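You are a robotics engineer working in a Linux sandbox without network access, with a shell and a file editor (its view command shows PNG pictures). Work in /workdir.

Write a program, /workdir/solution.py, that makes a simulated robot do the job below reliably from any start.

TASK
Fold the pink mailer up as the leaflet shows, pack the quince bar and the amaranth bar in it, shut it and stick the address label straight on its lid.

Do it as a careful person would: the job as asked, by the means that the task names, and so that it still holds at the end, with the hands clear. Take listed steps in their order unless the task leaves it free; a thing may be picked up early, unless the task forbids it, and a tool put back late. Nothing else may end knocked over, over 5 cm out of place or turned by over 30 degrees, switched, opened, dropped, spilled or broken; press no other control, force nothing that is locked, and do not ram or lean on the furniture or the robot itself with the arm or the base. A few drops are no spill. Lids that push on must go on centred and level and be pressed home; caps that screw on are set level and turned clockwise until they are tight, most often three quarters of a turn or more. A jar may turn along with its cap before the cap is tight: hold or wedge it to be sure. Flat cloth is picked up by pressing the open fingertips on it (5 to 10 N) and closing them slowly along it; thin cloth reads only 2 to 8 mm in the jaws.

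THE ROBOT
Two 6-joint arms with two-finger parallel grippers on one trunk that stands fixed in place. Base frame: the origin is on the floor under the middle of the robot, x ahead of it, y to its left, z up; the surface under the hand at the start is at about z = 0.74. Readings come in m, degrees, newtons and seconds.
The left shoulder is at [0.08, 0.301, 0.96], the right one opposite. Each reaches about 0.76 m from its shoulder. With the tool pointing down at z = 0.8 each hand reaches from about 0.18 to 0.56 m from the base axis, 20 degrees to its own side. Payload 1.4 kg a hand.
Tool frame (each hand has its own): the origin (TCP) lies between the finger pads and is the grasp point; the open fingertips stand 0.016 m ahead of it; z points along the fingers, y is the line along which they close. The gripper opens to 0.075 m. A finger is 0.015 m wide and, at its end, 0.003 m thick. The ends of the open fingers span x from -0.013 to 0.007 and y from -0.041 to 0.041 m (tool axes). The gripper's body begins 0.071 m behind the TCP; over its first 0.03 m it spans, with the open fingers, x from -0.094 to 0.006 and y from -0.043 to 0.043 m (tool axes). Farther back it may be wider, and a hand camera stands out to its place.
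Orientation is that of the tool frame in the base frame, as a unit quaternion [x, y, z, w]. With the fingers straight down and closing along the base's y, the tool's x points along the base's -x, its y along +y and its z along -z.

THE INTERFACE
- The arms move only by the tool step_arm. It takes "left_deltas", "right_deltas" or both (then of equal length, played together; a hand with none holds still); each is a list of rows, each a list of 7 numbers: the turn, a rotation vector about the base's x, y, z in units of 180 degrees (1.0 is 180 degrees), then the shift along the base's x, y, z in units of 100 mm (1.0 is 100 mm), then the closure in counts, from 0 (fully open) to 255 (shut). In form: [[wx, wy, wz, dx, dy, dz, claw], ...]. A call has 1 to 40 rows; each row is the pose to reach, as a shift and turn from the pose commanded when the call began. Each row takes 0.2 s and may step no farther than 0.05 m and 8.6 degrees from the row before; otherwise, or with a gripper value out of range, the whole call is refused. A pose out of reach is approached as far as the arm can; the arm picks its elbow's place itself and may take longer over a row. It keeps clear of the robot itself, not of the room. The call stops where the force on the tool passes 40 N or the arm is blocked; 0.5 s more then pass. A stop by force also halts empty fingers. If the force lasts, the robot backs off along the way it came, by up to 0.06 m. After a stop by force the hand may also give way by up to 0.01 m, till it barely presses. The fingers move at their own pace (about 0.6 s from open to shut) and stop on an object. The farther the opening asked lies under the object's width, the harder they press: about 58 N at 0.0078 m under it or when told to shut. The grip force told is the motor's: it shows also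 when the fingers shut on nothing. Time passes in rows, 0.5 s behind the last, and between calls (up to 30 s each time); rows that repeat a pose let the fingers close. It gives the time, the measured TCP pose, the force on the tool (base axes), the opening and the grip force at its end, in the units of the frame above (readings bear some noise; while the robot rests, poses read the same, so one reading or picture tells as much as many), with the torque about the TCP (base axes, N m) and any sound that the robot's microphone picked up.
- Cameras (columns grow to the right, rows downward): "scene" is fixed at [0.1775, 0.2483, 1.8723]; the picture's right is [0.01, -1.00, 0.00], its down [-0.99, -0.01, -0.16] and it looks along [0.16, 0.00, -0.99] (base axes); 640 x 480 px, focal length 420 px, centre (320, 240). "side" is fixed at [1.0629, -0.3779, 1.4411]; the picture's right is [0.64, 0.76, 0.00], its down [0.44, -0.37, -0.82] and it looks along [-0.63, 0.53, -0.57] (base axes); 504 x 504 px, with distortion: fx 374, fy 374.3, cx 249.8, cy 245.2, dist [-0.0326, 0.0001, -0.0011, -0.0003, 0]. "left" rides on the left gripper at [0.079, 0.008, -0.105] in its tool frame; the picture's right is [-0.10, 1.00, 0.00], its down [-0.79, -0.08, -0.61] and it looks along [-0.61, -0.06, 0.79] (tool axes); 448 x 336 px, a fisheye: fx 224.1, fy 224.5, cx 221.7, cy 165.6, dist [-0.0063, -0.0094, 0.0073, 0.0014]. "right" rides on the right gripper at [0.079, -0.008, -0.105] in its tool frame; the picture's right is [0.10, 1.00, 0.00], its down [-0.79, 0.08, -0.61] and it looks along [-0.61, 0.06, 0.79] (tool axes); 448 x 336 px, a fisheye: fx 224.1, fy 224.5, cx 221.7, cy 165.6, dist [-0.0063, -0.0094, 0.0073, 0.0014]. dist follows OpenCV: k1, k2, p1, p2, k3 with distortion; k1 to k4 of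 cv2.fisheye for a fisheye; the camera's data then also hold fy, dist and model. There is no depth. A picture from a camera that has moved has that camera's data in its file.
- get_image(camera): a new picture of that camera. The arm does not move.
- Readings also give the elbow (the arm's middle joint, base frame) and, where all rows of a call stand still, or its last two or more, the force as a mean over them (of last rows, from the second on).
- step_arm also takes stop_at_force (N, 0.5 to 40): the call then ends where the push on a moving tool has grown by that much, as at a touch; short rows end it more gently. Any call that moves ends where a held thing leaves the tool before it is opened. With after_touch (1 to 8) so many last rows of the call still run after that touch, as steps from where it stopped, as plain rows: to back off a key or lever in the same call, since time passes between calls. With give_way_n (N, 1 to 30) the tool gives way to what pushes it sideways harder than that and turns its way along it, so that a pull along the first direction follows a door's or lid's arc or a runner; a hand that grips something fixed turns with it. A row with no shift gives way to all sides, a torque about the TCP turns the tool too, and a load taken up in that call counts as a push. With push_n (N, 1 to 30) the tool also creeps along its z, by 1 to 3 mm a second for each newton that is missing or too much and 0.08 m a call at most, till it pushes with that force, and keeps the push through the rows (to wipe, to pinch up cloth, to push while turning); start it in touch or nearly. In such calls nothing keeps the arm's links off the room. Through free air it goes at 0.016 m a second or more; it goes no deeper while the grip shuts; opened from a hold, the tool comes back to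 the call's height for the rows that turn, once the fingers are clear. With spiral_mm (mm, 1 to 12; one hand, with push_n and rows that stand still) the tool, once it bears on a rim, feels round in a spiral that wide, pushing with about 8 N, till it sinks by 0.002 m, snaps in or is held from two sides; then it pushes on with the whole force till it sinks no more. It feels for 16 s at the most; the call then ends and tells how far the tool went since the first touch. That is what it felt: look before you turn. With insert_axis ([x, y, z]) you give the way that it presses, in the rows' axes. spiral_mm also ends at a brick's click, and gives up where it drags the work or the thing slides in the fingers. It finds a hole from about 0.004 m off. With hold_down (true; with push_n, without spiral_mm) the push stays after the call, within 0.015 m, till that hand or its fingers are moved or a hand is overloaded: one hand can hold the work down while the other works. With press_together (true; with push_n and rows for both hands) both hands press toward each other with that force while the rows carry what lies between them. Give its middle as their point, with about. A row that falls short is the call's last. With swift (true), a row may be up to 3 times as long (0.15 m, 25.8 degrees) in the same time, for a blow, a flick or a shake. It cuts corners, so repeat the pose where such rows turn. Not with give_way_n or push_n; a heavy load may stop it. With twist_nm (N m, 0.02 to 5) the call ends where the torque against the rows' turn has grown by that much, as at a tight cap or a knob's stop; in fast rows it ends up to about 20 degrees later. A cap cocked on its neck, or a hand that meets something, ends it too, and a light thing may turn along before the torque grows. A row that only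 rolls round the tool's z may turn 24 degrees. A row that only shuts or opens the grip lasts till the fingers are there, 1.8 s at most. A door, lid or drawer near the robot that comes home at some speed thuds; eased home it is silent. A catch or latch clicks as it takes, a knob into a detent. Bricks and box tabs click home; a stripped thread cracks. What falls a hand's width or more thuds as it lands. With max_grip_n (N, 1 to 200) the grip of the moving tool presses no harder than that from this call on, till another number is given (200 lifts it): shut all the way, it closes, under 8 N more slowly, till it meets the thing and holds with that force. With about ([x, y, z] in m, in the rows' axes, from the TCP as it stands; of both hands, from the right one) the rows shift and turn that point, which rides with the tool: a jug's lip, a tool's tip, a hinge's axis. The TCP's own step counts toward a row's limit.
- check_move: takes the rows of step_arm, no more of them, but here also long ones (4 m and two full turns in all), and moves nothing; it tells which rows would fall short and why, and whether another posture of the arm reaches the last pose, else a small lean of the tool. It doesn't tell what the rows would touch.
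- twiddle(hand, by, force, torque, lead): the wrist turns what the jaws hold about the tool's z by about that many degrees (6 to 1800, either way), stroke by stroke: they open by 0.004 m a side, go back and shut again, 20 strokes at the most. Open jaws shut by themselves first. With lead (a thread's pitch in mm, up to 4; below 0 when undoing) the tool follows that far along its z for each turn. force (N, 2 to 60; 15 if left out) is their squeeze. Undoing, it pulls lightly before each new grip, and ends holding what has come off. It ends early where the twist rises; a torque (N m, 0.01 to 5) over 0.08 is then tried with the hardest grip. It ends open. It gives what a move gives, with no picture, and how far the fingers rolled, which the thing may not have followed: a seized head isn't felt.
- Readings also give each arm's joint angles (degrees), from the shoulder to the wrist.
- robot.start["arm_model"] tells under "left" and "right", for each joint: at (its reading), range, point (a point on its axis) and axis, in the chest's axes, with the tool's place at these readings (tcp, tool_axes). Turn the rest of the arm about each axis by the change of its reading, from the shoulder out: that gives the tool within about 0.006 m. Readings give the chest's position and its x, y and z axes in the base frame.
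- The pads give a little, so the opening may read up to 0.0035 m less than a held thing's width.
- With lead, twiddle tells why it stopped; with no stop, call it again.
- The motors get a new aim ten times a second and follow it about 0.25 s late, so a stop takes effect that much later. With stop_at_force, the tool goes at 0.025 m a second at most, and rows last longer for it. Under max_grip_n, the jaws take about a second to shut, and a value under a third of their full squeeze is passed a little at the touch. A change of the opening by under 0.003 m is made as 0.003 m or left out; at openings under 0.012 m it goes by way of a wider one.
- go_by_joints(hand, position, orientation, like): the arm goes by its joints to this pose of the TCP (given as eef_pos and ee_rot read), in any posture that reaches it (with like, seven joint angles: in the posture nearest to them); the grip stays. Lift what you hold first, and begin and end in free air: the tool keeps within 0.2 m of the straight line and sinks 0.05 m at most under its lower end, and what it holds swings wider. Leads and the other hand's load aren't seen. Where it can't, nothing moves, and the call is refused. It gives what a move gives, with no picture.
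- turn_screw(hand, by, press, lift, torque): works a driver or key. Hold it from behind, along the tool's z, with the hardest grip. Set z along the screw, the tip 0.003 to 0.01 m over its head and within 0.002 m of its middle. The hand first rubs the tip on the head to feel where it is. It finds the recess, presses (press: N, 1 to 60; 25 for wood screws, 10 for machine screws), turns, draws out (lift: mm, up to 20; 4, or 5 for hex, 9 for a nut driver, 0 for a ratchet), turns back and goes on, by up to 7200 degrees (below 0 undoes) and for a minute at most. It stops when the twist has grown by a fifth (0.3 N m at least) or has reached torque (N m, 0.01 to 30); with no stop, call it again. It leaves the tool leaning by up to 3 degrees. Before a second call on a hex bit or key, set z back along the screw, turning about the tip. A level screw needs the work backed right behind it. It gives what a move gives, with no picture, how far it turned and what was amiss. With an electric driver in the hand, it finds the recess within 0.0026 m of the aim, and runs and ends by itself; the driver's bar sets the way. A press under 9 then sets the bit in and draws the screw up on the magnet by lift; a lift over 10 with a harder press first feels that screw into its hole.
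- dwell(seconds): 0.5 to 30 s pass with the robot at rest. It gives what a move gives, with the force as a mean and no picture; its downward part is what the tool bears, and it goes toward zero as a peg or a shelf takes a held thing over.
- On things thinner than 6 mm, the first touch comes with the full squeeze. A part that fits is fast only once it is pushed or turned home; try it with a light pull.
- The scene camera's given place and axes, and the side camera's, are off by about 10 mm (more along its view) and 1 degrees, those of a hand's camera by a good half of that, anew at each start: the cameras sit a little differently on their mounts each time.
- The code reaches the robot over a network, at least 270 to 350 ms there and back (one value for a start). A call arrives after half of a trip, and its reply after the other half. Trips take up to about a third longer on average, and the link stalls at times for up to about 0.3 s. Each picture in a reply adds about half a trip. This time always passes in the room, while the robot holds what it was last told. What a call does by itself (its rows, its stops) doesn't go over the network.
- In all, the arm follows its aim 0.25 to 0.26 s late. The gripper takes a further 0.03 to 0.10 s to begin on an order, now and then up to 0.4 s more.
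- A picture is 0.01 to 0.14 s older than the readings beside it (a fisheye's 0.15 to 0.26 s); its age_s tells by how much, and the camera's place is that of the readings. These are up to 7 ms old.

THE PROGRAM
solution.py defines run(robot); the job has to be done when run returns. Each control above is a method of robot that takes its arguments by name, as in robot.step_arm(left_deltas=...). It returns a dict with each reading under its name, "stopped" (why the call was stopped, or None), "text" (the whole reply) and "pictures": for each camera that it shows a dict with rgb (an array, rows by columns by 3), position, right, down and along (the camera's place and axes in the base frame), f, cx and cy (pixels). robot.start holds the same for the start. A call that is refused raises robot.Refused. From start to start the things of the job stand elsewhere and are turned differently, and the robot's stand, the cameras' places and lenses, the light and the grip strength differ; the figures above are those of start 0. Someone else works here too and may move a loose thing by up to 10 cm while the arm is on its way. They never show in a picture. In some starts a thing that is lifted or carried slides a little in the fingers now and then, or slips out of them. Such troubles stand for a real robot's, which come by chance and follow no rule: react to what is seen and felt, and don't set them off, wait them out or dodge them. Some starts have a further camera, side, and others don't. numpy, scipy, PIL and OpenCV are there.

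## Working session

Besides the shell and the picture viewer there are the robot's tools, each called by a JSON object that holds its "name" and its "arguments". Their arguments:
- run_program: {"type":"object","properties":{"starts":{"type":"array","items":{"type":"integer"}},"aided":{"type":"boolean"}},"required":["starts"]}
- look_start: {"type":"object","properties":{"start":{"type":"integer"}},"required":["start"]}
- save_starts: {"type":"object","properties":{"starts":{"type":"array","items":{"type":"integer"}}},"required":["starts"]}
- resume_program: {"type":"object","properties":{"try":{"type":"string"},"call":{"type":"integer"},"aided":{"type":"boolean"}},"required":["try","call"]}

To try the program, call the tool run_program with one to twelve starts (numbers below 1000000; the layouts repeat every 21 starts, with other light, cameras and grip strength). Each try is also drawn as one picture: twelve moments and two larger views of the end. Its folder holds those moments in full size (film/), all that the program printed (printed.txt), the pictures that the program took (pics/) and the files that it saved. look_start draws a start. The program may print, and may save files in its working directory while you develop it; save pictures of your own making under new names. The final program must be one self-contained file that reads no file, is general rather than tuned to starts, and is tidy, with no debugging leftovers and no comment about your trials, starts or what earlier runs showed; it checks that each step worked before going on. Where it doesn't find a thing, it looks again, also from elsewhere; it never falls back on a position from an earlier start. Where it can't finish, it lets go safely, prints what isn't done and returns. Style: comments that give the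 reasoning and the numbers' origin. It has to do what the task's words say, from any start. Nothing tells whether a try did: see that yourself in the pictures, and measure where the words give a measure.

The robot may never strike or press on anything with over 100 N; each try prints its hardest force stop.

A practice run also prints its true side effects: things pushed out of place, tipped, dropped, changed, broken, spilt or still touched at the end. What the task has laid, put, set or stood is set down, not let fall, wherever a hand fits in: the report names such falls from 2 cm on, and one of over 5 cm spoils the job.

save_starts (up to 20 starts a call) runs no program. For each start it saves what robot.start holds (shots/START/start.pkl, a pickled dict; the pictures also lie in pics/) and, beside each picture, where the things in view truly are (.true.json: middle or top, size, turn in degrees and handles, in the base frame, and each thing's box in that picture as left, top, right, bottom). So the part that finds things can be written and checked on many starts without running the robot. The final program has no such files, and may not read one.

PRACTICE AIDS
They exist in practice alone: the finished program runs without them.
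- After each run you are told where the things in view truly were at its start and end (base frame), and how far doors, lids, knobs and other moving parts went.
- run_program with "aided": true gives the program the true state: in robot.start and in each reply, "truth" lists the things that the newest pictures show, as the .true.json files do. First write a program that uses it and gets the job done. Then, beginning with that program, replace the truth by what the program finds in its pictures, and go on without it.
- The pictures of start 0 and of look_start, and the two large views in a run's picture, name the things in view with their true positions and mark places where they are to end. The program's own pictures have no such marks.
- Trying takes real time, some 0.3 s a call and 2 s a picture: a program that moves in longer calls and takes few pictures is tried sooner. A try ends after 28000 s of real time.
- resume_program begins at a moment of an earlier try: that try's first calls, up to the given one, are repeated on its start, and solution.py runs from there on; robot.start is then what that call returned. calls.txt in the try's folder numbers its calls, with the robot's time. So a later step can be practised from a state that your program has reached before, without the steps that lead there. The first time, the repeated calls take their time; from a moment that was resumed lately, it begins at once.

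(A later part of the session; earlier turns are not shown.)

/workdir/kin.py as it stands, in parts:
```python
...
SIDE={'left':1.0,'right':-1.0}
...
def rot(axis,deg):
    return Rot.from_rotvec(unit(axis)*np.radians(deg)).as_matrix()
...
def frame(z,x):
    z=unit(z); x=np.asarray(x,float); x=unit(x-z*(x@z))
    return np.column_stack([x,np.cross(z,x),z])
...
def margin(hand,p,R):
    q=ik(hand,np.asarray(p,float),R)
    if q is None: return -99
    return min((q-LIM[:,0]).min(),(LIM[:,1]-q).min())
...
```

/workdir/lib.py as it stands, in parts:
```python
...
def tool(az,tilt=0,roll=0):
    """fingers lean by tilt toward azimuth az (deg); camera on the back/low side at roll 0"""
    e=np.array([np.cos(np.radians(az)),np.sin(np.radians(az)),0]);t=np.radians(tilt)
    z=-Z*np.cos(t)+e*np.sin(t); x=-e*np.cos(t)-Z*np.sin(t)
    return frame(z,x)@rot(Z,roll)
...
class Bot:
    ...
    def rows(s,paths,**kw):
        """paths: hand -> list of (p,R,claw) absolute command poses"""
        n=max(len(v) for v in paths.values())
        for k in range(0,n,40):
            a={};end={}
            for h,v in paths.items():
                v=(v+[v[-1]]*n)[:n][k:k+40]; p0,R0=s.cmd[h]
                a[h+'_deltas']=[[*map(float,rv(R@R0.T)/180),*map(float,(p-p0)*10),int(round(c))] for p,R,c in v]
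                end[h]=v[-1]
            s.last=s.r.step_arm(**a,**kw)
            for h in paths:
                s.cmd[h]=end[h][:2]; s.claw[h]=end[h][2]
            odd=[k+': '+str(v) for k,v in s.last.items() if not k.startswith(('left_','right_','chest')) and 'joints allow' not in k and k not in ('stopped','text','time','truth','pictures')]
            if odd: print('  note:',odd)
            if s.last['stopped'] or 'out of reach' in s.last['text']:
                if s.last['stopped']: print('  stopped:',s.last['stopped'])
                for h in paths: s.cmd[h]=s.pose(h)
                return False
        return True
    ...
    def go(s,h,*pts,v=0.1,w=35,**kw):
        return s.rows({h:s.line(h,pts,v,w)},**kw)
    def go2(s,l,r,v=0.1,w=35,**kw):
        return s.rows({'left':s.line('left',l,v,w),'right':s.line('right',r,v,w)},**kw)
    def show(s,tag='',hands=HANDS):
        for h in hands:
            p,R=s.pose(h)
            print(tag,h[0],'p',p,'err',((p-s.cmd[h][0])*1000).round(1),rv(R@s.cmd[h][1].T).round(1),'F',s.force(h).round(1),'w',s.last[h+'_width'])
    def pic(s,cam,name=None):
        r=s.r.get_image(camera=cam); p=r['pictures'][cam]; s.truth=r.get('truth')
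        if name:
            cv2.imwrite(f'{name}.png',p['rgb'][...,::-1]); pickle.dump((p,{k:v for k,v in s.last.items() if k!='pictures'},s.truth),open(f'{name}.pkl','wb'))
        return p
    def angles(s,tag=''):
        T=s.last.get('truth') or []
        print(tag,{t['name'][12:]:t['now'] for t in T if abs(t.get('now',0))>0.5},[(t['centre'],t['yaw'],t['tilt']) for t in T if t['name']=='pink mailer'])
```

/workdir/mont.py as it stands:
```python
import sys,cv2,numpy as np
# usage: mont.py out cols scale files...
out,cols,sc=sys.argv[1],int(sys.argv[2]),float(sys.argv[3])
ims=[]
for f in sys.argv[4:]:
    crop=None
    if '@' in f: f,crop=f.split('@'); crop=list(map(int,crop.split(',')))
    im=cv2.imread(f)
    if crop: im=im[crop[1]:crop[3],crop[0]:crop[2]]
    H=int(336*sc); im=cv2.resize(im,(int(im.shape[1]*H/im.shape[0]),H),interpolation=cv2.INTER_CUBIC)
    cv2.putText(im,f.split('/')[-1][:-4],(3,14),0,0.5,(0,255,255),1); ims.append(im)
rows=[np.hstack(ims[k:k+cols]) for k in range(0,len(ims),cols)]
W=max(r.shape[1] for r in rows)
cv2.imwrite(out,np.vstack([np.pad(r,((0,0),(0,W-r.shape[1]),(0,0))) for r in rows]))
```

{"name": "run_program", "arguments": {"starts": [1]}}

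```text
start 1: the program ran to its end; ended at 32 s after 24 calls; force stops 1, the hardest at 57 N; side effects: none; picture: runs/005_start1/film.png
truly, at the start (base frame, m): pink mailer middle [0.464, -0.027, 0.741], turned -83.0 degrees; quince bar middle [0.437, 0.374, 0.75], turned -72.0 degrees; pink mailer inside top [0.468, -0.027, 0.743], turned -83.0 degrees; amaranth bar middle [0.633, 0.421, 0.749], turned -158.0 degrees; address label middle [0.471, -0.412, 0.815], turned -58.0 degrees; pink mailer front wall middle [0.379, -0.038, 0.741], turned to 0.0 degrees (shut 90.0, open 0.0); pink mailer left front ear middle [0.367, 0.069, 0.741], turned to -0.0 degrees (shut 90.0, open 0.0); pink mailer right front ear middle [0.393, -0.145, 0.741], turned to -0.0 degrees (shut 90.0, open 0.0); pink mailer left inner wall middle [0.44, 0.167, 0.741], turned to -0.0 degrees (shut 90.0, open 0.0); pink mailer left wall top middle [0.444, 0.131, 0.741], turned to -0.0 degrees (shut 90.0, open 0.0); pink mailer left outer wall middle [0.449, 0.094, 0.741], turned to -0.0 degrees (shut 90.0, open 0.0); pink mailer right outer wall middle [0.479, -0.149, 0.741], turned to -0.0 degrees (shut 90.0, open 0.0); pink mailer right wall top middle [0.483, -0.186, 0.741], turned to -0.0 degrees (shut 90.0, open 0.0); pink mailer left back ear middle [0.534, 0.09, 0.741], turned to 0.0 degrees (shut 90.0, open 0.0); pink mailer right inner wall middle [0.488, -0.222, 0.741], turned to -0.0 degrees (shut 90.0, open 0.0); pink mailer back wall middle [0.549, -0.017, 0.741], turned to -0.0 degrees (shut 90.0, open 0.0)
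truly, at the end (base frame, m): pink mailer middle [0.464, -0.027, 0.741], turned -83.0 degrees; quince bar middle [0.437, 0.374, 0.75], turned -72.0 degrees; pink mailer inside top [0.468, -0.027, 0.743], turned -83.0 degrees; amaranth bar middle [0.633, 0.421, 0.749], turned -158.0 degrees; address label middle [0.471, -0.412, 0.815], turned -58.0 degrees; pink mailer front wall middle [0.379, -0.038, 0.741], turned to 0.0 degrees (shut 90.0, open 0.0); pink mailer left front ear middle [0.367, 0.069, 0.741], turned to -0.0 degrees (shut 90.0, open 0.0); pink mailer left outer wall middle [0.449, 0.094, 0.741], turned to -0.0 degrees (shut 90.0, open 0.0); pink mailer back wall middle [0.549, -0.017, 0.741], turned to -0.0 degrees (shut 90.0, open 0.0); pink mailer right front ear middle [0.393, -0.145, 0.741], turned to -0.0 degrees (shut 90.0, open 0.0); pink mailer right outer wall middle [0.479, -0.149, 0.741], turned to -0.0 degrees (shut 90.0, open 0.0); pink mailer left wall top middle [0.444, 0.131, 0.741], turned to -0.0 degrees (shut 90.0, open 0.0); pink mailer left inner wall middle [0.44, 0.167, 0.741], turned to -0.0 degrees (shut 90.0, open 0.0); pink mailer left back ear middle [0.534, 0.09, 0.741], turned to 0.0 degrees (shut 90.0, open 0.0); pink mailer right back ear middle [0.56, -0.124, 0.741], turned to 0.0 degrees (shut 90.0, open 0.0); pink mailer right wall top middle [0.483, -0.186, 0.741], turned to -0.0 degrees (shut 90.0, open 0.0)
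truly, parts that move: pink mailer front wall turns from 90 (shut) to 0 (open) degrees: 0 at the start, 0 to 0 on the way, 0 at the end; pink mailer left front ear turns from 90 (shut) to 0 (open) degrees: -0 at the start, -0 to -0 on the way, -0 at the end; pink mailer right front ear turns from 90 (shut) to 0 (open) degrees: -0 at the start, -0 to -0 on the way, -0 at the end; pink mailer left inner wall turns from 90 (shut) to 0 (open) degrees: -0 at the start, -0 to -0 on the way, -0 at the end; pink mailer left wall top turns from 90 (shut) to 0 (open) degrees: -0 at the start, -0 to -0 on the way, -0 at the end; pink mailer left outer wall turns from 90 (shut) to 0 (open) degrees: -0 at the start, -0 to -0 on the way, -0 at the end; pink mailer right outer wall turns from 90 (shut) to 0 (open) degrees: -0 at the start, -0 to -0 on the way, -0 at the end; pink mailer right wall top turns from 90 (shut) to 0 (open) degrees: -0 at the start, -0 to -0 on the way, -0 at the end
  note: ['stops so far: 1, the hardest at 57 N', 'stopped in row 9 (right hand): the force on the tool passed its limit at 57 N (the readings are from after the stop); the commanded pose is now the measured one']
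  stopped: stopped in row 9 (right hand): the force on the tool passed its limit at 57 N (the readings are from after the stop); the commanded pose is now the measured one
 l p [0.4578 0.0999 0.898 ] err [0. 0. 0.] [0. 0. 0.] F [-3.7  1.8 -1.6] w 0.0749
 r p [ 0.4032 -0.0197  0.827 ] err [0. 0. 0.] [0. 0. 0.] F [-3.8 -6.3 15.4] w 0.0749
  note: ['stops so far: 1, the hardest at 57 N']
  note: ['stops so far: 1, the hardest at 57 N']
 l p [0.4579 0.0999 0.898 ] err [0.1 0.  0. ] [0. 0. 0.] F [0.6 0.3 0.2] w 0.0749
 r p [ 0.4028 -0.0195  0.8265] err [-0.4  0.2 -0.5] [-0.1 -0.7  0.4] F [-0.9 -0.3  1.4] w 0.0
  note: ['stops so far: 1, the hardest at 57 N']
```

```bash
cd /workdir; cd $(ls -d runs/* | tail -1); python3 ../../mont.py ../../tmp/m.png 4 1.1 leaf?.png g0.png g1.png g2.png g3.png g0s.png g2s.png
```

```text
(no output)
```

View /workdir/tmp/m.png

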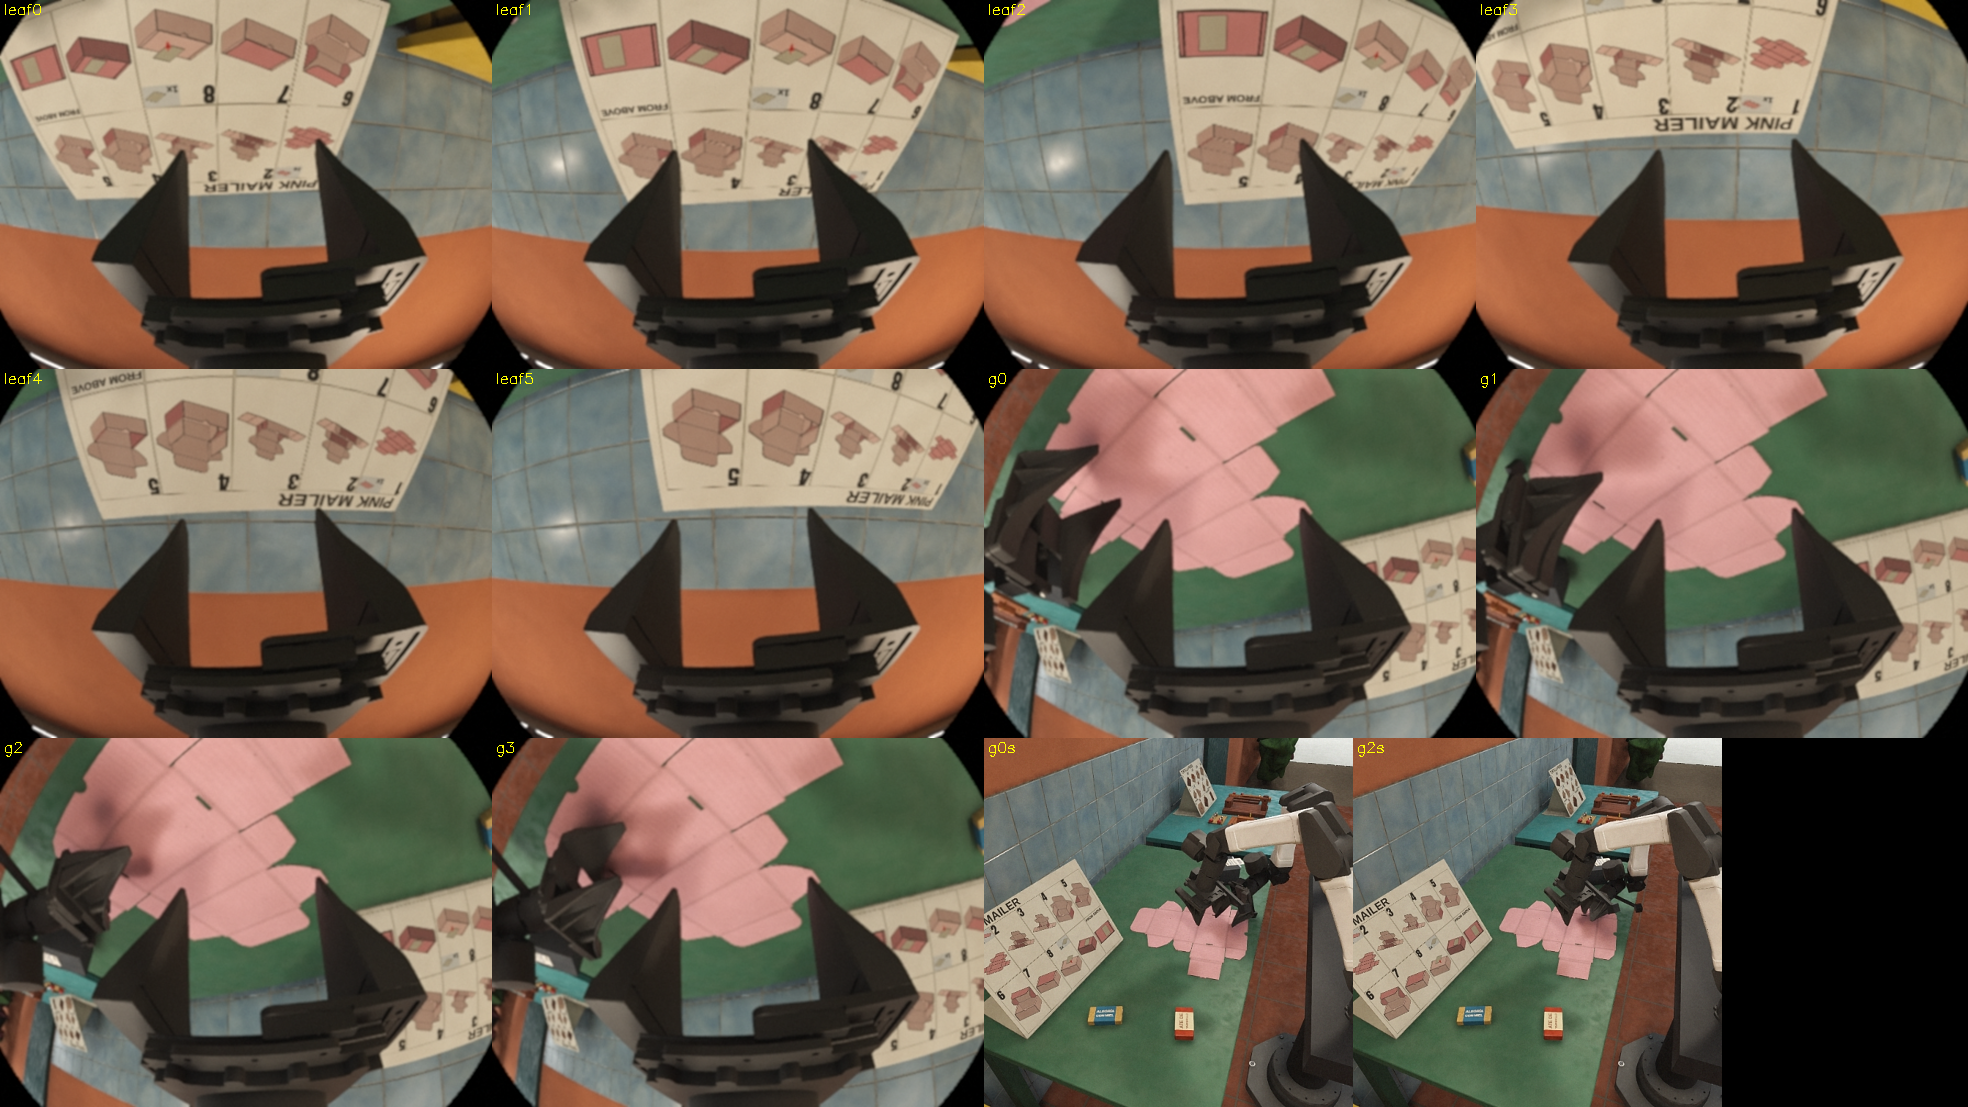

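```bash
cd /workdir; cd $(ls -d runs/* | tail -1); python3 - <<'E'
import cv2,numpy as np
def c(f,x0,y0,x1,y1,s=4):
    im=cv2.imread(f)[y0:y1,x0:x1][::-1,::-1]
    return cv2.resize(im,None,fx=s,fy=s,interpolation=cv2.INTER_CUBIC)
a=np.hstack([c('leaf3.png',130,10,330,110),c('leaf5.png',150,0,350,100)])
b=np.hstack([c('leaf0.png',150,0,350,100),c('leaf2.png',160,0,360,100)])
cv2.imwrite('../../tmp/m.png',np.vstack([a,b]))
E
```

```text
(no output)
```

View /workdir/tmp/m.png

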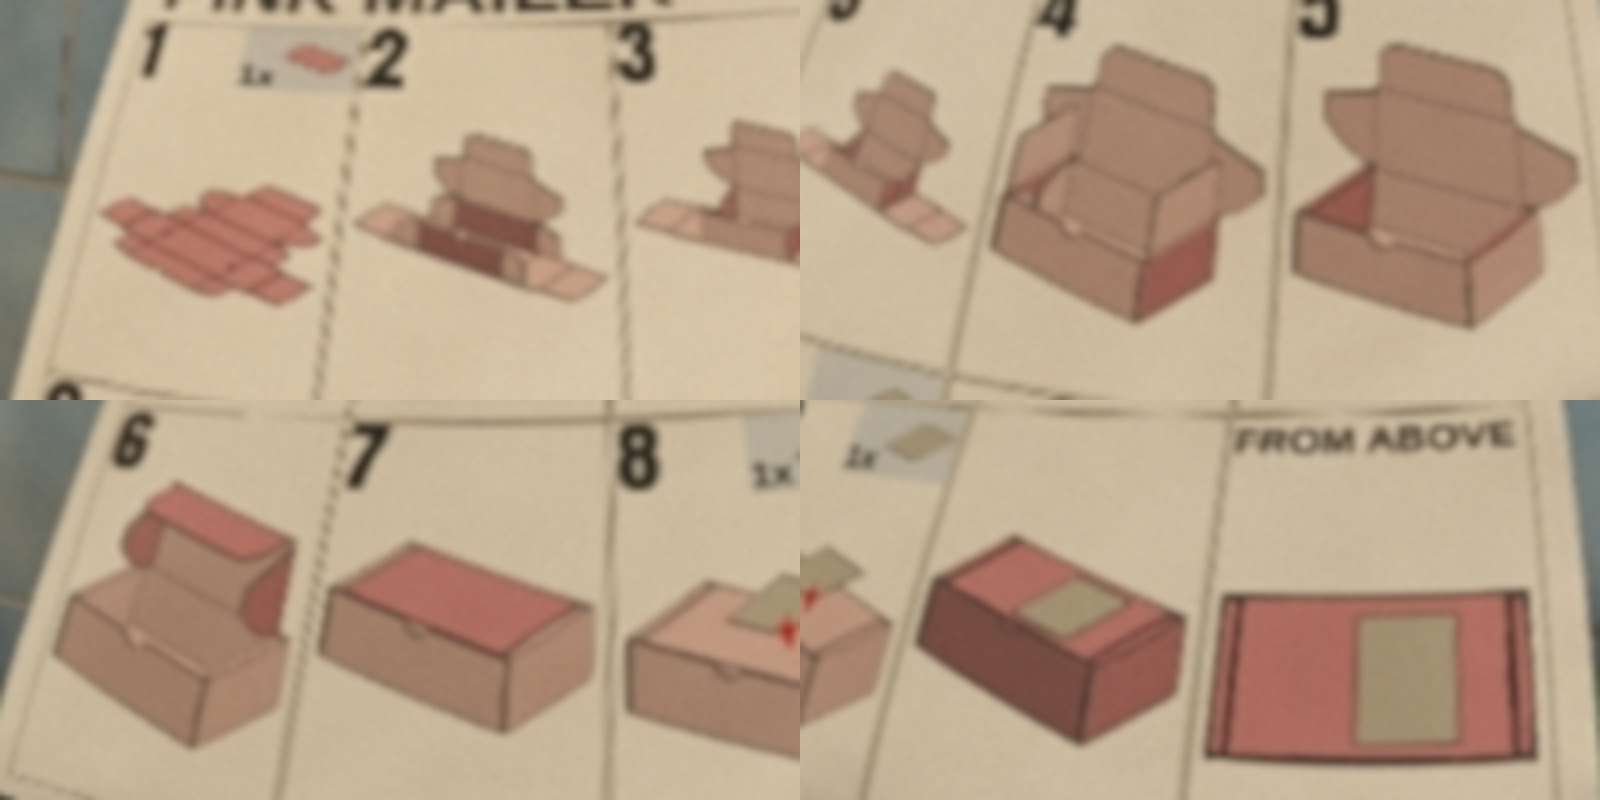

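```bash
cd /workdir
python3 - <<'E'
s=open('lib.py').read()
s=s.replace("and k not in ('stopped',","and not k.startswith('stop') and k not in ('stopped',")
s=s.replace("print('  stopped:',s.last['stopped'])","print('  stopped:',s.last['stopped'][:90])")
s+='''
def az(a): return np.array([np.cos(np.radians(a)),np.sin(np.radians(a)),0])
def lean(a,tilt,cam):
    """fingers lean toward azimuth a by tilt; before leaning the camera stands toward azimuth cam"""
    return rot(np.cross(az(a),Z),tilt)@frame(-Z,az(cam))
def tcp(tip,R,y=0.0):
    return np.array(tip)-R@np.array([0,y,0.016])
class Box:
    def __init__(s,T):
        m=[t for t in T if t['name']=='pink mailer'][0]; i=[t for t in T if t['name']=='pink mailer inside'][0]
        s.c=np.array([*m['centre'][:2],0.74]); s.yaw=m['yaw']
        if (np.array(i['top'])-m['centre'])@az(s.yaw+90)<0: s.yaw+=180
    def __call__(s,x,y,z=0): return s.c+az(s.yaw)*x+az(s.yaw+90)*y+Z*z
'''
open('lib.py','w').write(s)
E
cat > solution.py <<'E'
import sys; sys.path.insert(0,'/workdir')
from lib import *
def run(robot):
    b=Bot(robot); b.pic('scene'); B=Box(b.truth)
    Rr=tool(50,25); Rl=lean(B.yaw,40,B.yaw-90)
    sg=1 if Rl[2,1]<0 else -1
    f=lambda x,z,R=Rl:tcp(B(x,0,z),R,sg*0.041)
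    print(margin('left',f(-.25,0),Rl),margin('left',f(-.1,0.1),Rl))
    b.go2([(f(-0.25,0.1),Rl,0),(f(-0.25,0.015),)],[(tcp(B(0.03,-0.02,0.1),Rr),Rr,255),(tcp(B(0.03,-0.02,0.018),Rr),)],v=0.15)
    b.show()
    for z in (10,5,0,-5,-10):
        b.go2([(f(-0.25,z/1000),)],[(tcp(B(0.03,-0.02,0.003+z/1000),Rr),)]);b.show(z)
    b.go('left',(f(-0.25,-0.003),)); b.pic('left','a0')
    for x in (-0.235,-0.23,-0.225,-0.22):
        b.go('left',(f(x,-0.003),),v=0.03);b.show(x,['left']);b.angles()
    b.pic('left','a1')
    for x,z in ((-0.219,0.005),(-0.217,0.012),(-0.212,0.02),(-0.2,0.03),(-0.18,0.04),(-0.16,0.05)):
        b.go('left',(f(x,z),),v=0.03);b.show(z,['left']);b.angles()
    b.pic('left','a2'); b.pic('side','a2s')
    b.go('left',(f(-0.26,0.03),));b.angles()
E
```

```text
(no output)
```

{"name": "run_program", "arguments": {"starts": [1], "aided": true}}

```text
start 1: the program ran to its end; ended at 28 s after 23 calls; force stops 0; side effects: dulces box is still touched; picture: runs/006_start1/film.png
truly, at the start (base frame, m): pink mailer middle [0.464, -0.027, 0.741], turned -83.0 degrees; quince bar middle [0.437, 0.374, 0.75], turned -72.0 degrees; pink mailer inside top [0.468, -0.027, 0.743], turned -83.0 degrees; amaranth bar middle [0.633, 0.421, 0.749], turned -158.0 degrees; address label middle [0.471, -0.412, 0.815], turned -58.0 degrees; pink mailer front wall middle [0.379, -0.038, 0.741], turned to 0.0 degrees (shut 90.0, open 0.0); pink mailer left front ear middle [0.367, 0.069, 0.741], turned to -0.0 degrees (shut 90.0, open 0.0); pink mailer right front ear middle [0.393, -0.145, 0.741], turned to -0.0 degrees (shut 90.0, open 0.0); pink mailer left inner wall middle [0.44, 0.167, 0.741], turned to -0.0 degrees (shut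 90.0, open 0.0); pink mailer left wall top middle [0.444, 0.131, 0.741], turned to -0.0 degrees (shut 90.0, open 0.0); pink mailer left outer wall middle [0.449, 0.094, 0.741], turned to -0.0 degrees (shut 90.0, open 0.0); pink mailer right outer wall middle [0.479, -0.149, 0.741], turned to -0.0 degrees (shut 90.0, open 0.0); pink mailer right wall top middle [0.483, -0.186, 0.741], turned to -0.0 degrees (shut 90.0, open 0.0); pink mailer left back ear middle [0.534, 0.09, 0.741], turned to 0.0 degrees (shut 90.0, open 0.0); pink mailer right inner wall middle [0.488, -0.222, 0.741], turned to -0.0 degrees (shut 90.0, open 0.0); pink mailer back wall middle [0.549, -0.017, 0.741], turned to -0.0 degrees (shut 90.0, open 0.0)
truly, at the end (base frame, m): pink mailer middle [0.464, -0.028, 0.741], turned -83.0 degrees; quince bar middle [0.437, 0.374, 0.75], turned -72.0 degrees; pink mailer inside top [0.468, -0.027, 0.743], turned -83.0 degrees; amaranth bar middle [0.633, 0.421, 0.749], turned -158.0 degrees; address label middle [0.471, -0.412, 0.815], turned -58.0 degrees; pink mailer right outer wall middle [0.479, -0.149, 0.742], turned to 0.1 degrees (shut 90.0, open 0.0); pink mailer left inner wall middle [0.44, 0.167, 0.744], turned to 5.2 degrees (shut 90.0, open 0.0); pink mailer front wall middle [0.379, -0.038, 0.741], turned to 0.1 degrees (shut 90.0, open 0.0); pink mailer right front ear middle [0.394, -0.145, 0.742], turned to 0.1 degrees (shut 90.0, open 0.0); pink mailer left wall top middle [0.444, 0.131, 0.742], turned to -0.9 degrees (shut 90.0, open 0.0); pink mailer right wall top middle [0.484, -0.186, 0.742], turned to -0.0 degrees (shut 90.0, open 0.0); pink mailer back wall middle [0.549, -0.017, 0.742], turned to -0.0 degrees (shut 90.0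, open 0.0); pink mailer right back ear middle [0.561, -0.124, 0.741], turned to 0.0 degrees (shut 90.0, open 0.0); pink mailer left outer wall middle [0.449, 0.094, 0.742], turned to 0.1 degrees (shut 90.0, open 0.0); pink mailer right inner wall middle [0.488, -0.222, 0.742], turned to -0.0 degrees (shut 90.0, open 0.0); pink mailer left front ear middle [0.367, 0.069, 0.742], turned to 0.0 degrees (shut 90.0, open 0.0)
truly, parts that move: pink mailer front wall turns from 90 (shut) to 0 (open) degrees: 0 at the start, 0 to 0.1 on the way, 0.1 at the end; pink mailer left front ear turns from 90 (shut) to 0 (open) degrees: -0 at the start, -0 to -0 on the way, 0 at the end; pink mailer right front ear turns from 90 (shut) to 0 (open) degrees: -0 at the start, -0 to 0.1 on the way, 0.1 at the end; pink mailer left inner wall turns from 90 (shut) to 0 (open) degrees: -0 at the start, -0 to 20.2 on the way, 5.2 at the end; pink mailer left wall top turns from 90 (shut) to 0 (open) degrees: -0 at the start, -0.9 to 9.4 on the way, -0.9 at the end; pink mailer left outer wall turns from 90 (shut) to 0 (open) degrees: -0 at the start, -0.1 to 0.3 on the way, 0.1 at the end; pink mailer right outer wall turns from 90 (shut) to 0 (open) degrees: -0 at the start, -0 to 0.1 on the way, 0.1 at the end; pink mailer right wall top turns from 90 (shut) to 0 (open) degrees: -0 at the start, -0 to -0 on the way, -0 at the end
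0.8  2.7] [ 0.1  0.1 -0.2] F [-1.3 -2.   6.2] w 0.0
5 l p [0.4357 0.2009 0.7842] err [-0.4  0.7  0.6] [0.3 0.  0.1] F [-4.8  0.2  2.1] w 0.0749
5 r p [ 0.4439 -0.0652  0.7687] err [ 0.4 -0.8  6.2] [ 0.3  0.2 -0.2] F [-0.7 -1.9 17.5] w 0.0
0 l p [0.4362 0.2007 0.7793] err [0.1 0.5 0.7] [0.3 0.1 0. ] F [-5.  -0.4  2.5] w 0.0749
0 r p [ 0.4435 -0.0651  0.7674] err [ 0.  -0.7  9.9] [ 0.2  0.3 -0.1] F [-5.8 -4.  23.3] w 0.0
-5 l p [0.4368 0.2008 0.7755] err [0.7 0.6 1.9] [ 0.3 -0.1  0.1] F [1.5 1.3 3.5] w 0.0749
-5 r p [ 0.4426 -0.065   0.7652] err [-0.9 -0.6 12.7] [ 0.3  0.6 -0.1] F [-4.5 -4.7 30. ] w 0.0
-10 l p [0.4363 0.2004 0.7746] err [0.2 0.2 6. ] [-0.3  0.2  0.4] F [-4.   3.5 11.9] w 0.0749
-10 r p [ 0.4412 -0.0656  0.7611] err [-2.3 -1.2 13.6] [ 0.2  0.9 -0.2] F [-3.6 -4.5 32.8] w 0.0
-0.235 l p [0.437  0.1906 0.7753] err [-0.9  5.3 -0.3] [1.7 0.2 0.4] F [2.2 5.6 5.1] w 0.0749
 {} [([0.464, -0.027, 0.741], -83.0, 0)]
-0.23 l p [0.4371 0.1888 0.7746] err [-1.4  8.5 -1. ] [2.4 0.6 0.6] F [-1.4  9.6  7.3] w 0.0749
 {} [([0.464, -0.027, 0.741], -83.0, 0)]
-0.225 l p [0.4374 0.187  0.7742] err [-1.8 11.6 -1.4] [3.3 0.8 0.8] F [ 2.3 13.1 12.1] w 0.0749
 {} [([0.464, -0.027, 0.741], -83.0, 0)]
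-0.22 l p [0.4377 0.1842 0.7738] err [-2.1 13.8 -1.8] [4.2 0.8 0.9] F [-2.9 10.4 11.6] w 0.0749
 {} [([0.464, -0.027, 0.741], -83.0, 0)]
0.005 l p [0.4388 0.1773 0.7774] err [-1.1  7.9 -6.2] [ 3.  -0.1  0.4] F [ 3.7  6.4 -2.5] w 0.0749
 {} [([0.464, -0.027, 0.741], -83.0, 0)]
0.012 l p [0.4391 0.1769 0.7836] err [-1.   9.5 -7. ] [ 3.2 -0.1  0.2] F [-1.   5.4 -1.1] w 0.0749
 {'left inner wall': 2.3, 'left wall top': 2.3} [([0.464, -0.027, 0.741], -83.0, 0)]
0.02 l p [0.439  0.175  0.7905] err [-1.7 12.5 -8.1] [ 3.9 -0.2 -0.1] F [-0.6  6.3 -1.6] w 0.0749
 {'left inner wall': 5.2, 'left wall top': 5.0} [([0.464, -0.027, 0.741], -83.0, 0)]
0.03 l p [0.4396 0.1703 0.7966] err [ -2.6  19.8 -12. ] [ 6.3 -0.  -0. ] F [-0.8  9.8  0.8] w 0.0749
 {'left inner wall': 8.7, 'left wall top': 7.7} [([0.464, -0.027, 0.741], -83.0, 0)]
0.04 l p [0.4403 0.1635 0.8009] err [ -4.3  32.8 -17.7] [10.5  0.3  0.1] F [-1.8 17.   3.9] w 0.0749
 {'left inner wall': 12.5, 'left wall top': 9.0} [([0.464, -0.027, 0.741], -83.0, 0)]
0.05 l p [0.4409 0.1555 0.8071] err [ -6.2  44.7 -21.5] [13.9  0.4  0.2] F [-1.  21.   9.3] w 0.0752
 {'left inner wall': 19.7, 'left wall top': 9.4} [([0.464, -0.027, 0.741], -83.0, 0)]
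 {'left inner wall': 5.2, 'left wall top': -0.9} [([0.464, -0.028, 0.741], -83.0, 0)]
```

```bash
cd /workdir; cd $(ls -d runs/* | tail -1); cat printed.txt; python3 ../../mont.py ../../tmp/m.png 4 1.1 a?.png a2s.png
```

```text
48.21005152740608 51.973508630648226
 l p [0.436  0.2018 0.7942] err [-0.1  1.6  0.6] [0.3 0.  0.1] F [-2.3 -0.5  1.3] w 0.0749
 r p [ 0.4459 -0.0655  0.7734] err [ 2.4 -1.1  0.9] [ 0.1 -0.  -0.3] F [0.5 0.5 2. ] w 0.0
10 l p [0.4358 0.2018 0.7898] err [-0.3  1.6  1.2] [0.3 0.  0.1] F [0.  0.3 2. ] w 0.0749
10 r p [ 0.4446 -0.0652  0.7702] err [ 1.1 -0.8  2.7] [ 0.1  0.1 -0.2] F [-1.3 -2.   6.2] w 0.0
5 l p [0.4357 0.2009 0.7842] err [-0.4  0.7  0.6] [0.3 0.  0.1] F [-4.8  0.2  2.1] w 0.0749
5 r p [ 0.4439 -0.0652  0.7687] err [ 0.4 -0.8  6.2] [ 0.3  0.2 -0.2] F [-0.7 -1.9 17.5] w 0.0
0 l p [0.4362 0.2007 0.7793] err [0.1 0.5 0.7] [0.3 0.1 0. ] F [-5.  -0.4  2.5] w 0.0749
0 r p [ 0.4435 -0.0651  0.7674] err [ 0.  -0.7  9.9] [ 0.2  0.3 -0.1] F [-5.8 -4.  23.3] w 0.0
-5 l p [0.4368 0.2008 0.7755] err [0.7 0.6 1.9] [ 0.3 -0.1  0.1] F [1.5 1.3 3.5] w 0.0749
-5 r p [ 0.4426 -0.065   0.7652] err [-0.9 -0.6 12.7] [ 0.3  0.6 -0.1] F [-4.5 -4.7 30. ] w 0.0
-10 l p [0.4363 0.2004 0.7746] err [0.2 0.2 6. ] [-0.3  0.2  0.4] F [-4.   3.5 11.9] w 0.0749
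-10 r p [ 0.4412 -0.0656  0.7611] err [-2.3 -1.2 13.6] [ 0.2  0.9 -0.2] F [-3.6 -4.5 32.8] w 0.0
-0.235 l p [0.437  0.1906 0.7753] err [-0.9  5.3 -0.3] [1.7 0.2 0.4] F [2.2 5.6 5.1] w 0.0749
 {} [([0.464, -0.027, 0.741], -83.0, 0)]
-0.23 l p [0.4371 0.1888 0.7746] err [-1.4  8.5 -1. ] [2.4 0.6 0.6] F [-1.4  9.6  7.3] w 0.0749
 {} [([0.464, -0.027, 0.741], -83.0, 0)]
-0.225 l p [0.4374 0.187  0.7742] err [-1.8 11.6 -1.4] [3.3 0.8 0.8] F [ 2.3 13.1 12.1] w 0.0749
 {} [([0.464, -0.027, 0.741], -83.0, 0)]
-0.22 l p [0.4377 0.1842 0.7738] err [-2.1 13.8 -1.8] [4.2 0.8 0.9] F [-2.9 10.4 11.6] w 0.0749
 {} [([0.464, -0.027, 0.741], -83.0, 0)]
0.005 l p [0.4388 0.1773 0.7774] err [-1.1  7.9 -6.2] [ 3.  -0.1  0.4] F [ 3.7  6.4 -2.5] w 0.0749
 {} [([0.464, -0.027, 0.741], -83.0, 0)]
0.012 l p [0.4391 0.1769 0.7836] err [-1.   9.5 -7. ] [ 3.2 -0.1  0.2] F [-1.   5.4 -1.1] w 0.0749
 {'left inner wall': 2.3, 'left wall top': 2.3} [([0.464, -0.027, 0.741], -83.0, 0)]
0.02 l p [0.439  0.175  0.7905] err [-1.7 12.5 -8.1] [ 3.9 -0.2 -0.1] F [-0.6  6.3 -1.6] w 0.0749
 {'left inner wall': 5.2, 'left wall top': 5.0} [([0.464, -0.027, 0.741], -83.0, 0)]
0.03 l p [0.4396 0.1703 0.7966] err [ -2.6  19.8 -12. ] [ 6.3 -0.  -0. ] F [-0.8  9.8  0.8] w 0.0749
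 {'left inner wall': 8.7, 'left wall top': 7.7} [([0.464, -0.027, 0.741], -83.0, 0)]
0.04 l p [0.4403 0.1635 0.8009] err [ -4.3  32.8 -17.7] [10.5  0.3  0.1] F [-1.8 17.   3.9] w 0.0749
 {'left inner wall': 12.5, 'left wall top': 9.0} [([0.464, -0.027, 0.741], -83.0, 0)]
0.05 l p [0.4409 0.1555 0.8071] err [ -6.2  44.7 -21.5] [13.9  0.4  0.2] F [-1.  21.   9.3] w 0.0752
 {'left inner wall': 19.7, 'left wall top': 9.4} [([0.464, -0.027, 0.741], -83.0, 0)]
 {'left inner wall': 5.2, 'left wall top': -0.9} [([0.464, -0.028, 0.741], -83.0, 0)]
```

View /workdir/tmp/m.png

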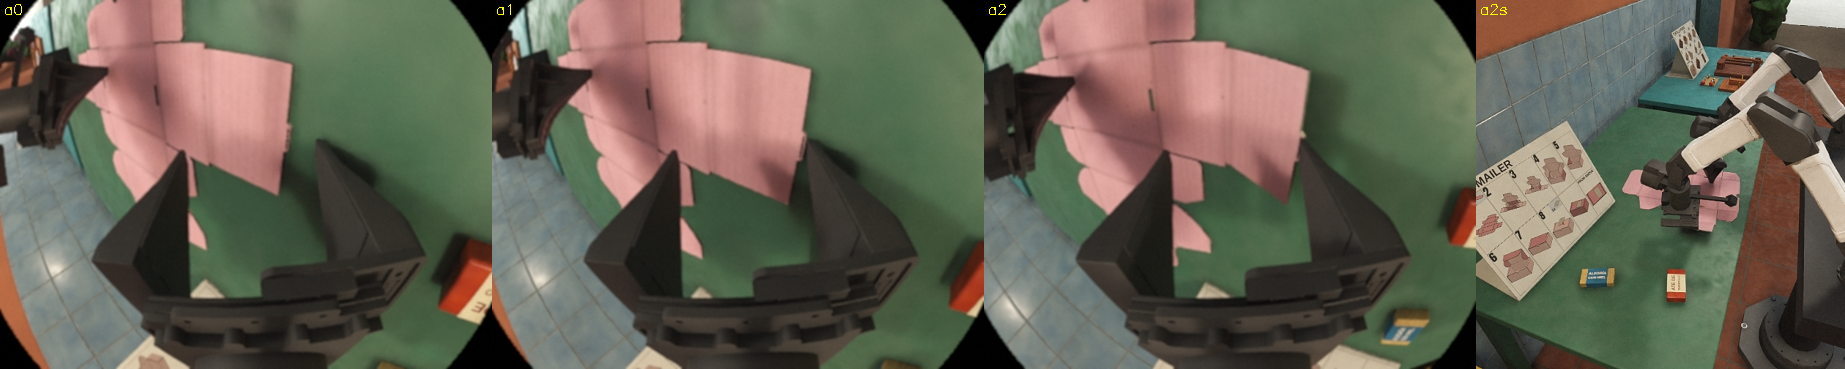

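```bash
cd /workdir
python3 - <<'E'
s=open('lib.py').read()
s=s.replace("HANDS=(","""def print(*a):
    with open('log.txt','a') as f: f.write(' '.join(map(str,a))+'\\n')
HANDS=(""",1)
open('lib.py','w').write(s)
E
cat > solution.py <<'E'
import sys; sys.path.insert(0,'/workdir')
from lib import *
def run(robot):
    b=Bot(robot)
    rng=np.random.default_rng(1)
    park={h:(np.array([0.25,0.45*SIDE[h],0.98]),tool(30*SIDE[h],0)) for h in HANDS}
    b.go2([park['left']],[park['right']],v=0.2); b.pic('scene','scene'); B=Box(b.truth)
    for h in HANDS:
        n=0
        while n<22:
            p=B.c+[rng.uniform(-.1,.1),rng.uniform(-.1,.1)+0.06*SIDE[h],rng.uniform(0.09,0.17)]
            a=np.degrees(np.arctan2(p[1]-0.3*SIDE[h],p[0]-0.06))
            R=lean(a+rng.uniform(-90,90),rng.uniform(0,40),a+180+rng.uniform(-80,80))
            if margin(h,p,R)<12: continue
            p0,R0=b.cmd[h]
            b.go(h,(p,R,0),v=0.2,w=40); b.pic(h,f'c_{h}_{n:02d}'); n+=1
        b.go(h,park[h],v=0.2)
E
```

```text
(no output)
```

{"name": "run_program", "arguments": {"starts": [2], "aided": true}}

```text
start 2: the program ran to its end; ended at 137 s after 92 calls; force stops 0; side effects: none; picture: runs/007_start2/film.png
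truly, at the start (base frame, m): pink mailer middle [0.375, -0.019, 0.741], turned -68.0 degrees; quince bar middle [0.354, 0.323, 0.75], turned 17.0 degrees; pink mailer inside top [0.378, -0.018, 0.743], turned -68.0 degrees; amaranth bar middle [0.543, 0.259, 0.749], turned -116.0 degrees; address label middle [0.458, -0.297, 0.815], turned -123.0 degrees; pink mailer front wall middle [0.296, -0.051, 0.741], turned to 0.0 degrees (shut 90.0, open 0.0); pink mailer right front ear middle [0.337, -0.15, 0.741], turned to -0.0 degrees (shut 90.0, open 0.0); pink mailer left inner wall middle [0.301, 0.163, 0.741], turned to -0.0 degrees (shut 90.0, open 0.0); pink mailer left wall top middle [0.315, 0.129, 0.741], turned to -0.0 degrees (shut 90.0, open 0.0); pink mailer right outer wall middle [0.421, -0.133, 0.741], turned to -0.0 degrees (shut 90.0, open 0.0); pink mailer left outer wall middle [0.329, 0.094, 0.741], turned to -0.0 degrees (shut 90.0, open 0.0); pink mailer right wall top middle [0.435, -0.167, 0.741], turned to -0.0 degrees (shut 90.0, open 0.0); pink mailer left back ear middle [0.412, 0.112, 0.741], turned to 0.0 degrees (shut 90.0, open 0.0); pink mailer left front ear middle [0.256, 0.049, 0.741], turned to -0.0 degrees (shut 90.0, open 0.0); pink mailer right inner wall middle [0.448, -0.201, 0.741], turned to -0.0 degrees (shut 90.0, open 0.0); pink mailer right back ear middle [0.493, -0.088, 0.741], turned to 0.0 degrees (shut 90.0, open 0.0)
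truly, at the end (base frame, m): pink mailer middle [0.375, -0.019, 0.741], turned -68.0 degrees; quince bar middle [0.354, 0.323, 0.75], turned 17.0 degrees; pink mailer inside top [0.378, -0.018, 0.743], turned -68.0 degrees; amaranth bar middle [0.543, 0.259, 0.749], turned -116.0 degrees; address label middle [0.458, -0.297, 0.815], turned -123.0 degrees; label feeder middle [0.494, -0.321, 0.777], turned -123.0 degrees; pink mailer left inner wall middle [0.301, 0.163, 0.741], turned to -0.0 degrees (shut 90.0, open 0.0); pink mailer right front ear middle [0.337, -0.15, 0.741], turned to -0.0 degrees (shut 90.0, open 0.0); pink mailer right inner wall middle [0.448, -0.201, 0.741], turned to -0.0 degrees (shut 90.0, open 0.0); pink mailer left wall top middle [0.315, 0.129, 0.741], turned to -0.0 degrees (shut 90.0, open 0.0); pink mailer right wall top middle [0.435, -0.167, 0.741], turned to -0.0 degrees (shut 90.0, open 0.0); pink mailer left outer wall middle [0.329, 0.094, 0.741], turned to -0.0 degrees (shut 90.0, open 0.0); pink mailer right outer wall middle [0.421, -0.133, 0.741], turned to -0.0 degrees (shut 90.0, open 0.0); pink mailer left back ear middle [0.412, 0.112, 0.741], turned to 0.0 degrees (shut 90.0, open 0.0)
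truly, parts that move: pink mailer front wall turns from 90 (shut) to 0 (open) degrees: 0 at the start, 0 to 0 on the way, 0 at the end; pink mailer right front ear turns from 90 (shut) to 0 (open) degrees: -0 at the start, -0 to -0 on the way, -0 at the end; pink mailer left inner wall turns from 90 (shut) to 0 (open) degrees: -0 at the start, -0 to -0 on the way, -0 at the end; pink mailer left wall top turns from 90 (shut) to 0 (open) degrees: -0 at the start, -0 to -0 on the way, -0 at the end; pink mailer right outer wall turns from 90 (shut) to 0 (open) degrees: -0 at the start, -0 to -0 on the way, -0 at the end; pink mailer left outer wall turns from 90 (shut) to 0 (open) degrees: -0 at the start, -0 to -0 on the way, -0 at the end; pink mailer right wall top turns from 90 (shut) to 0 (open) degrees: -0 at the start, -0 to -0 on the way, -0 at the end; pink mailer left back ear turns from 90 (shut) to 0 (open) degrees: 0 at the start, 0 to 0 on the way, 0 at the end
```

```bash
cd /workdir; cat > cam.py <<'E'
import numpy as np, cv2
def cam_pose(p):
    R=np.column_stack([p['right'],p['down'],p['along']]); u,_,vt=np.linalg.svd(R)
    return np.array(p['position'],float),u@vt
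def project(p,P,pose=None):
    t,R=pose or cam_pose(p); q=(np.asarray(P)-t)@R
    fx=p['f'];fy=p.get('fy',fx)
    if p.get('model')=='fisheye':
        r=np.hypot(q[...,0],q[...,1])+1e-12; th=np.arctan2(r,q[...,2]); k=p['dist'];t2=np.minimum(th,1.4)**2
        s=th*(1+t2*(k[0]+t2*(k[1]+t2*(k[2]+t2*k[3]))))/r
        return np.stack([fx*q[...,0]*s+p['cx'],fy*q[...,1]*s+p['cy']],-1)
    x=q[...,0]/q[...,2];y=q[...,1]/q[...,2]
    if 'dist' in p:
        k1,k2,p1,p2,k3=p['dist'];r2=x*x+y*y;s=1+r2*(k1+r2*(k2+r2*k3))
        x,y=x*s+2*p1*x*y+p2*(r2+2*x*x),y*s+p1*(r2+2*y*y)+2*p2*x*y
    return np.stack([fx*x+p['cx'],fy*y+p['cy']],-1)
def rectify(p,o,ex,ey,xr,yr,res,pose=None):
    xs=np.arange(xr[0],xr[1],res);ys=np.arange(yr[1],yr[0],-res)
    P=o+xs[None,:,None]*ex+ys[:,None,None]*ey
    uv=project(p,P,pose).astype(np.float32)
    return cv2.remap(p['rgb'],uv[...,0],uv[...,1],cv2.INTER_CUBIC)
E
D=$(ls -d runs/* | tail -1); cat $D/log.txt; python3 - $D <<'E'
import sys,pickle; from lib import *; from cam import *
p,l,T=pickle.load(open(sys.argv[1]+'/scene.pkl','rb')); B=Box(T)
im=rectify(p,B(0,0,0.003),az(B.yaw),az(B.yaw+90),(-0.26,0.26),(-0.15,0.31),0.0005)
cv2.imwrite('tmp/m.png',im[...,::-1])
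E
```

```text
cat: runs/007_start2/log.txt: No such file or directory
```

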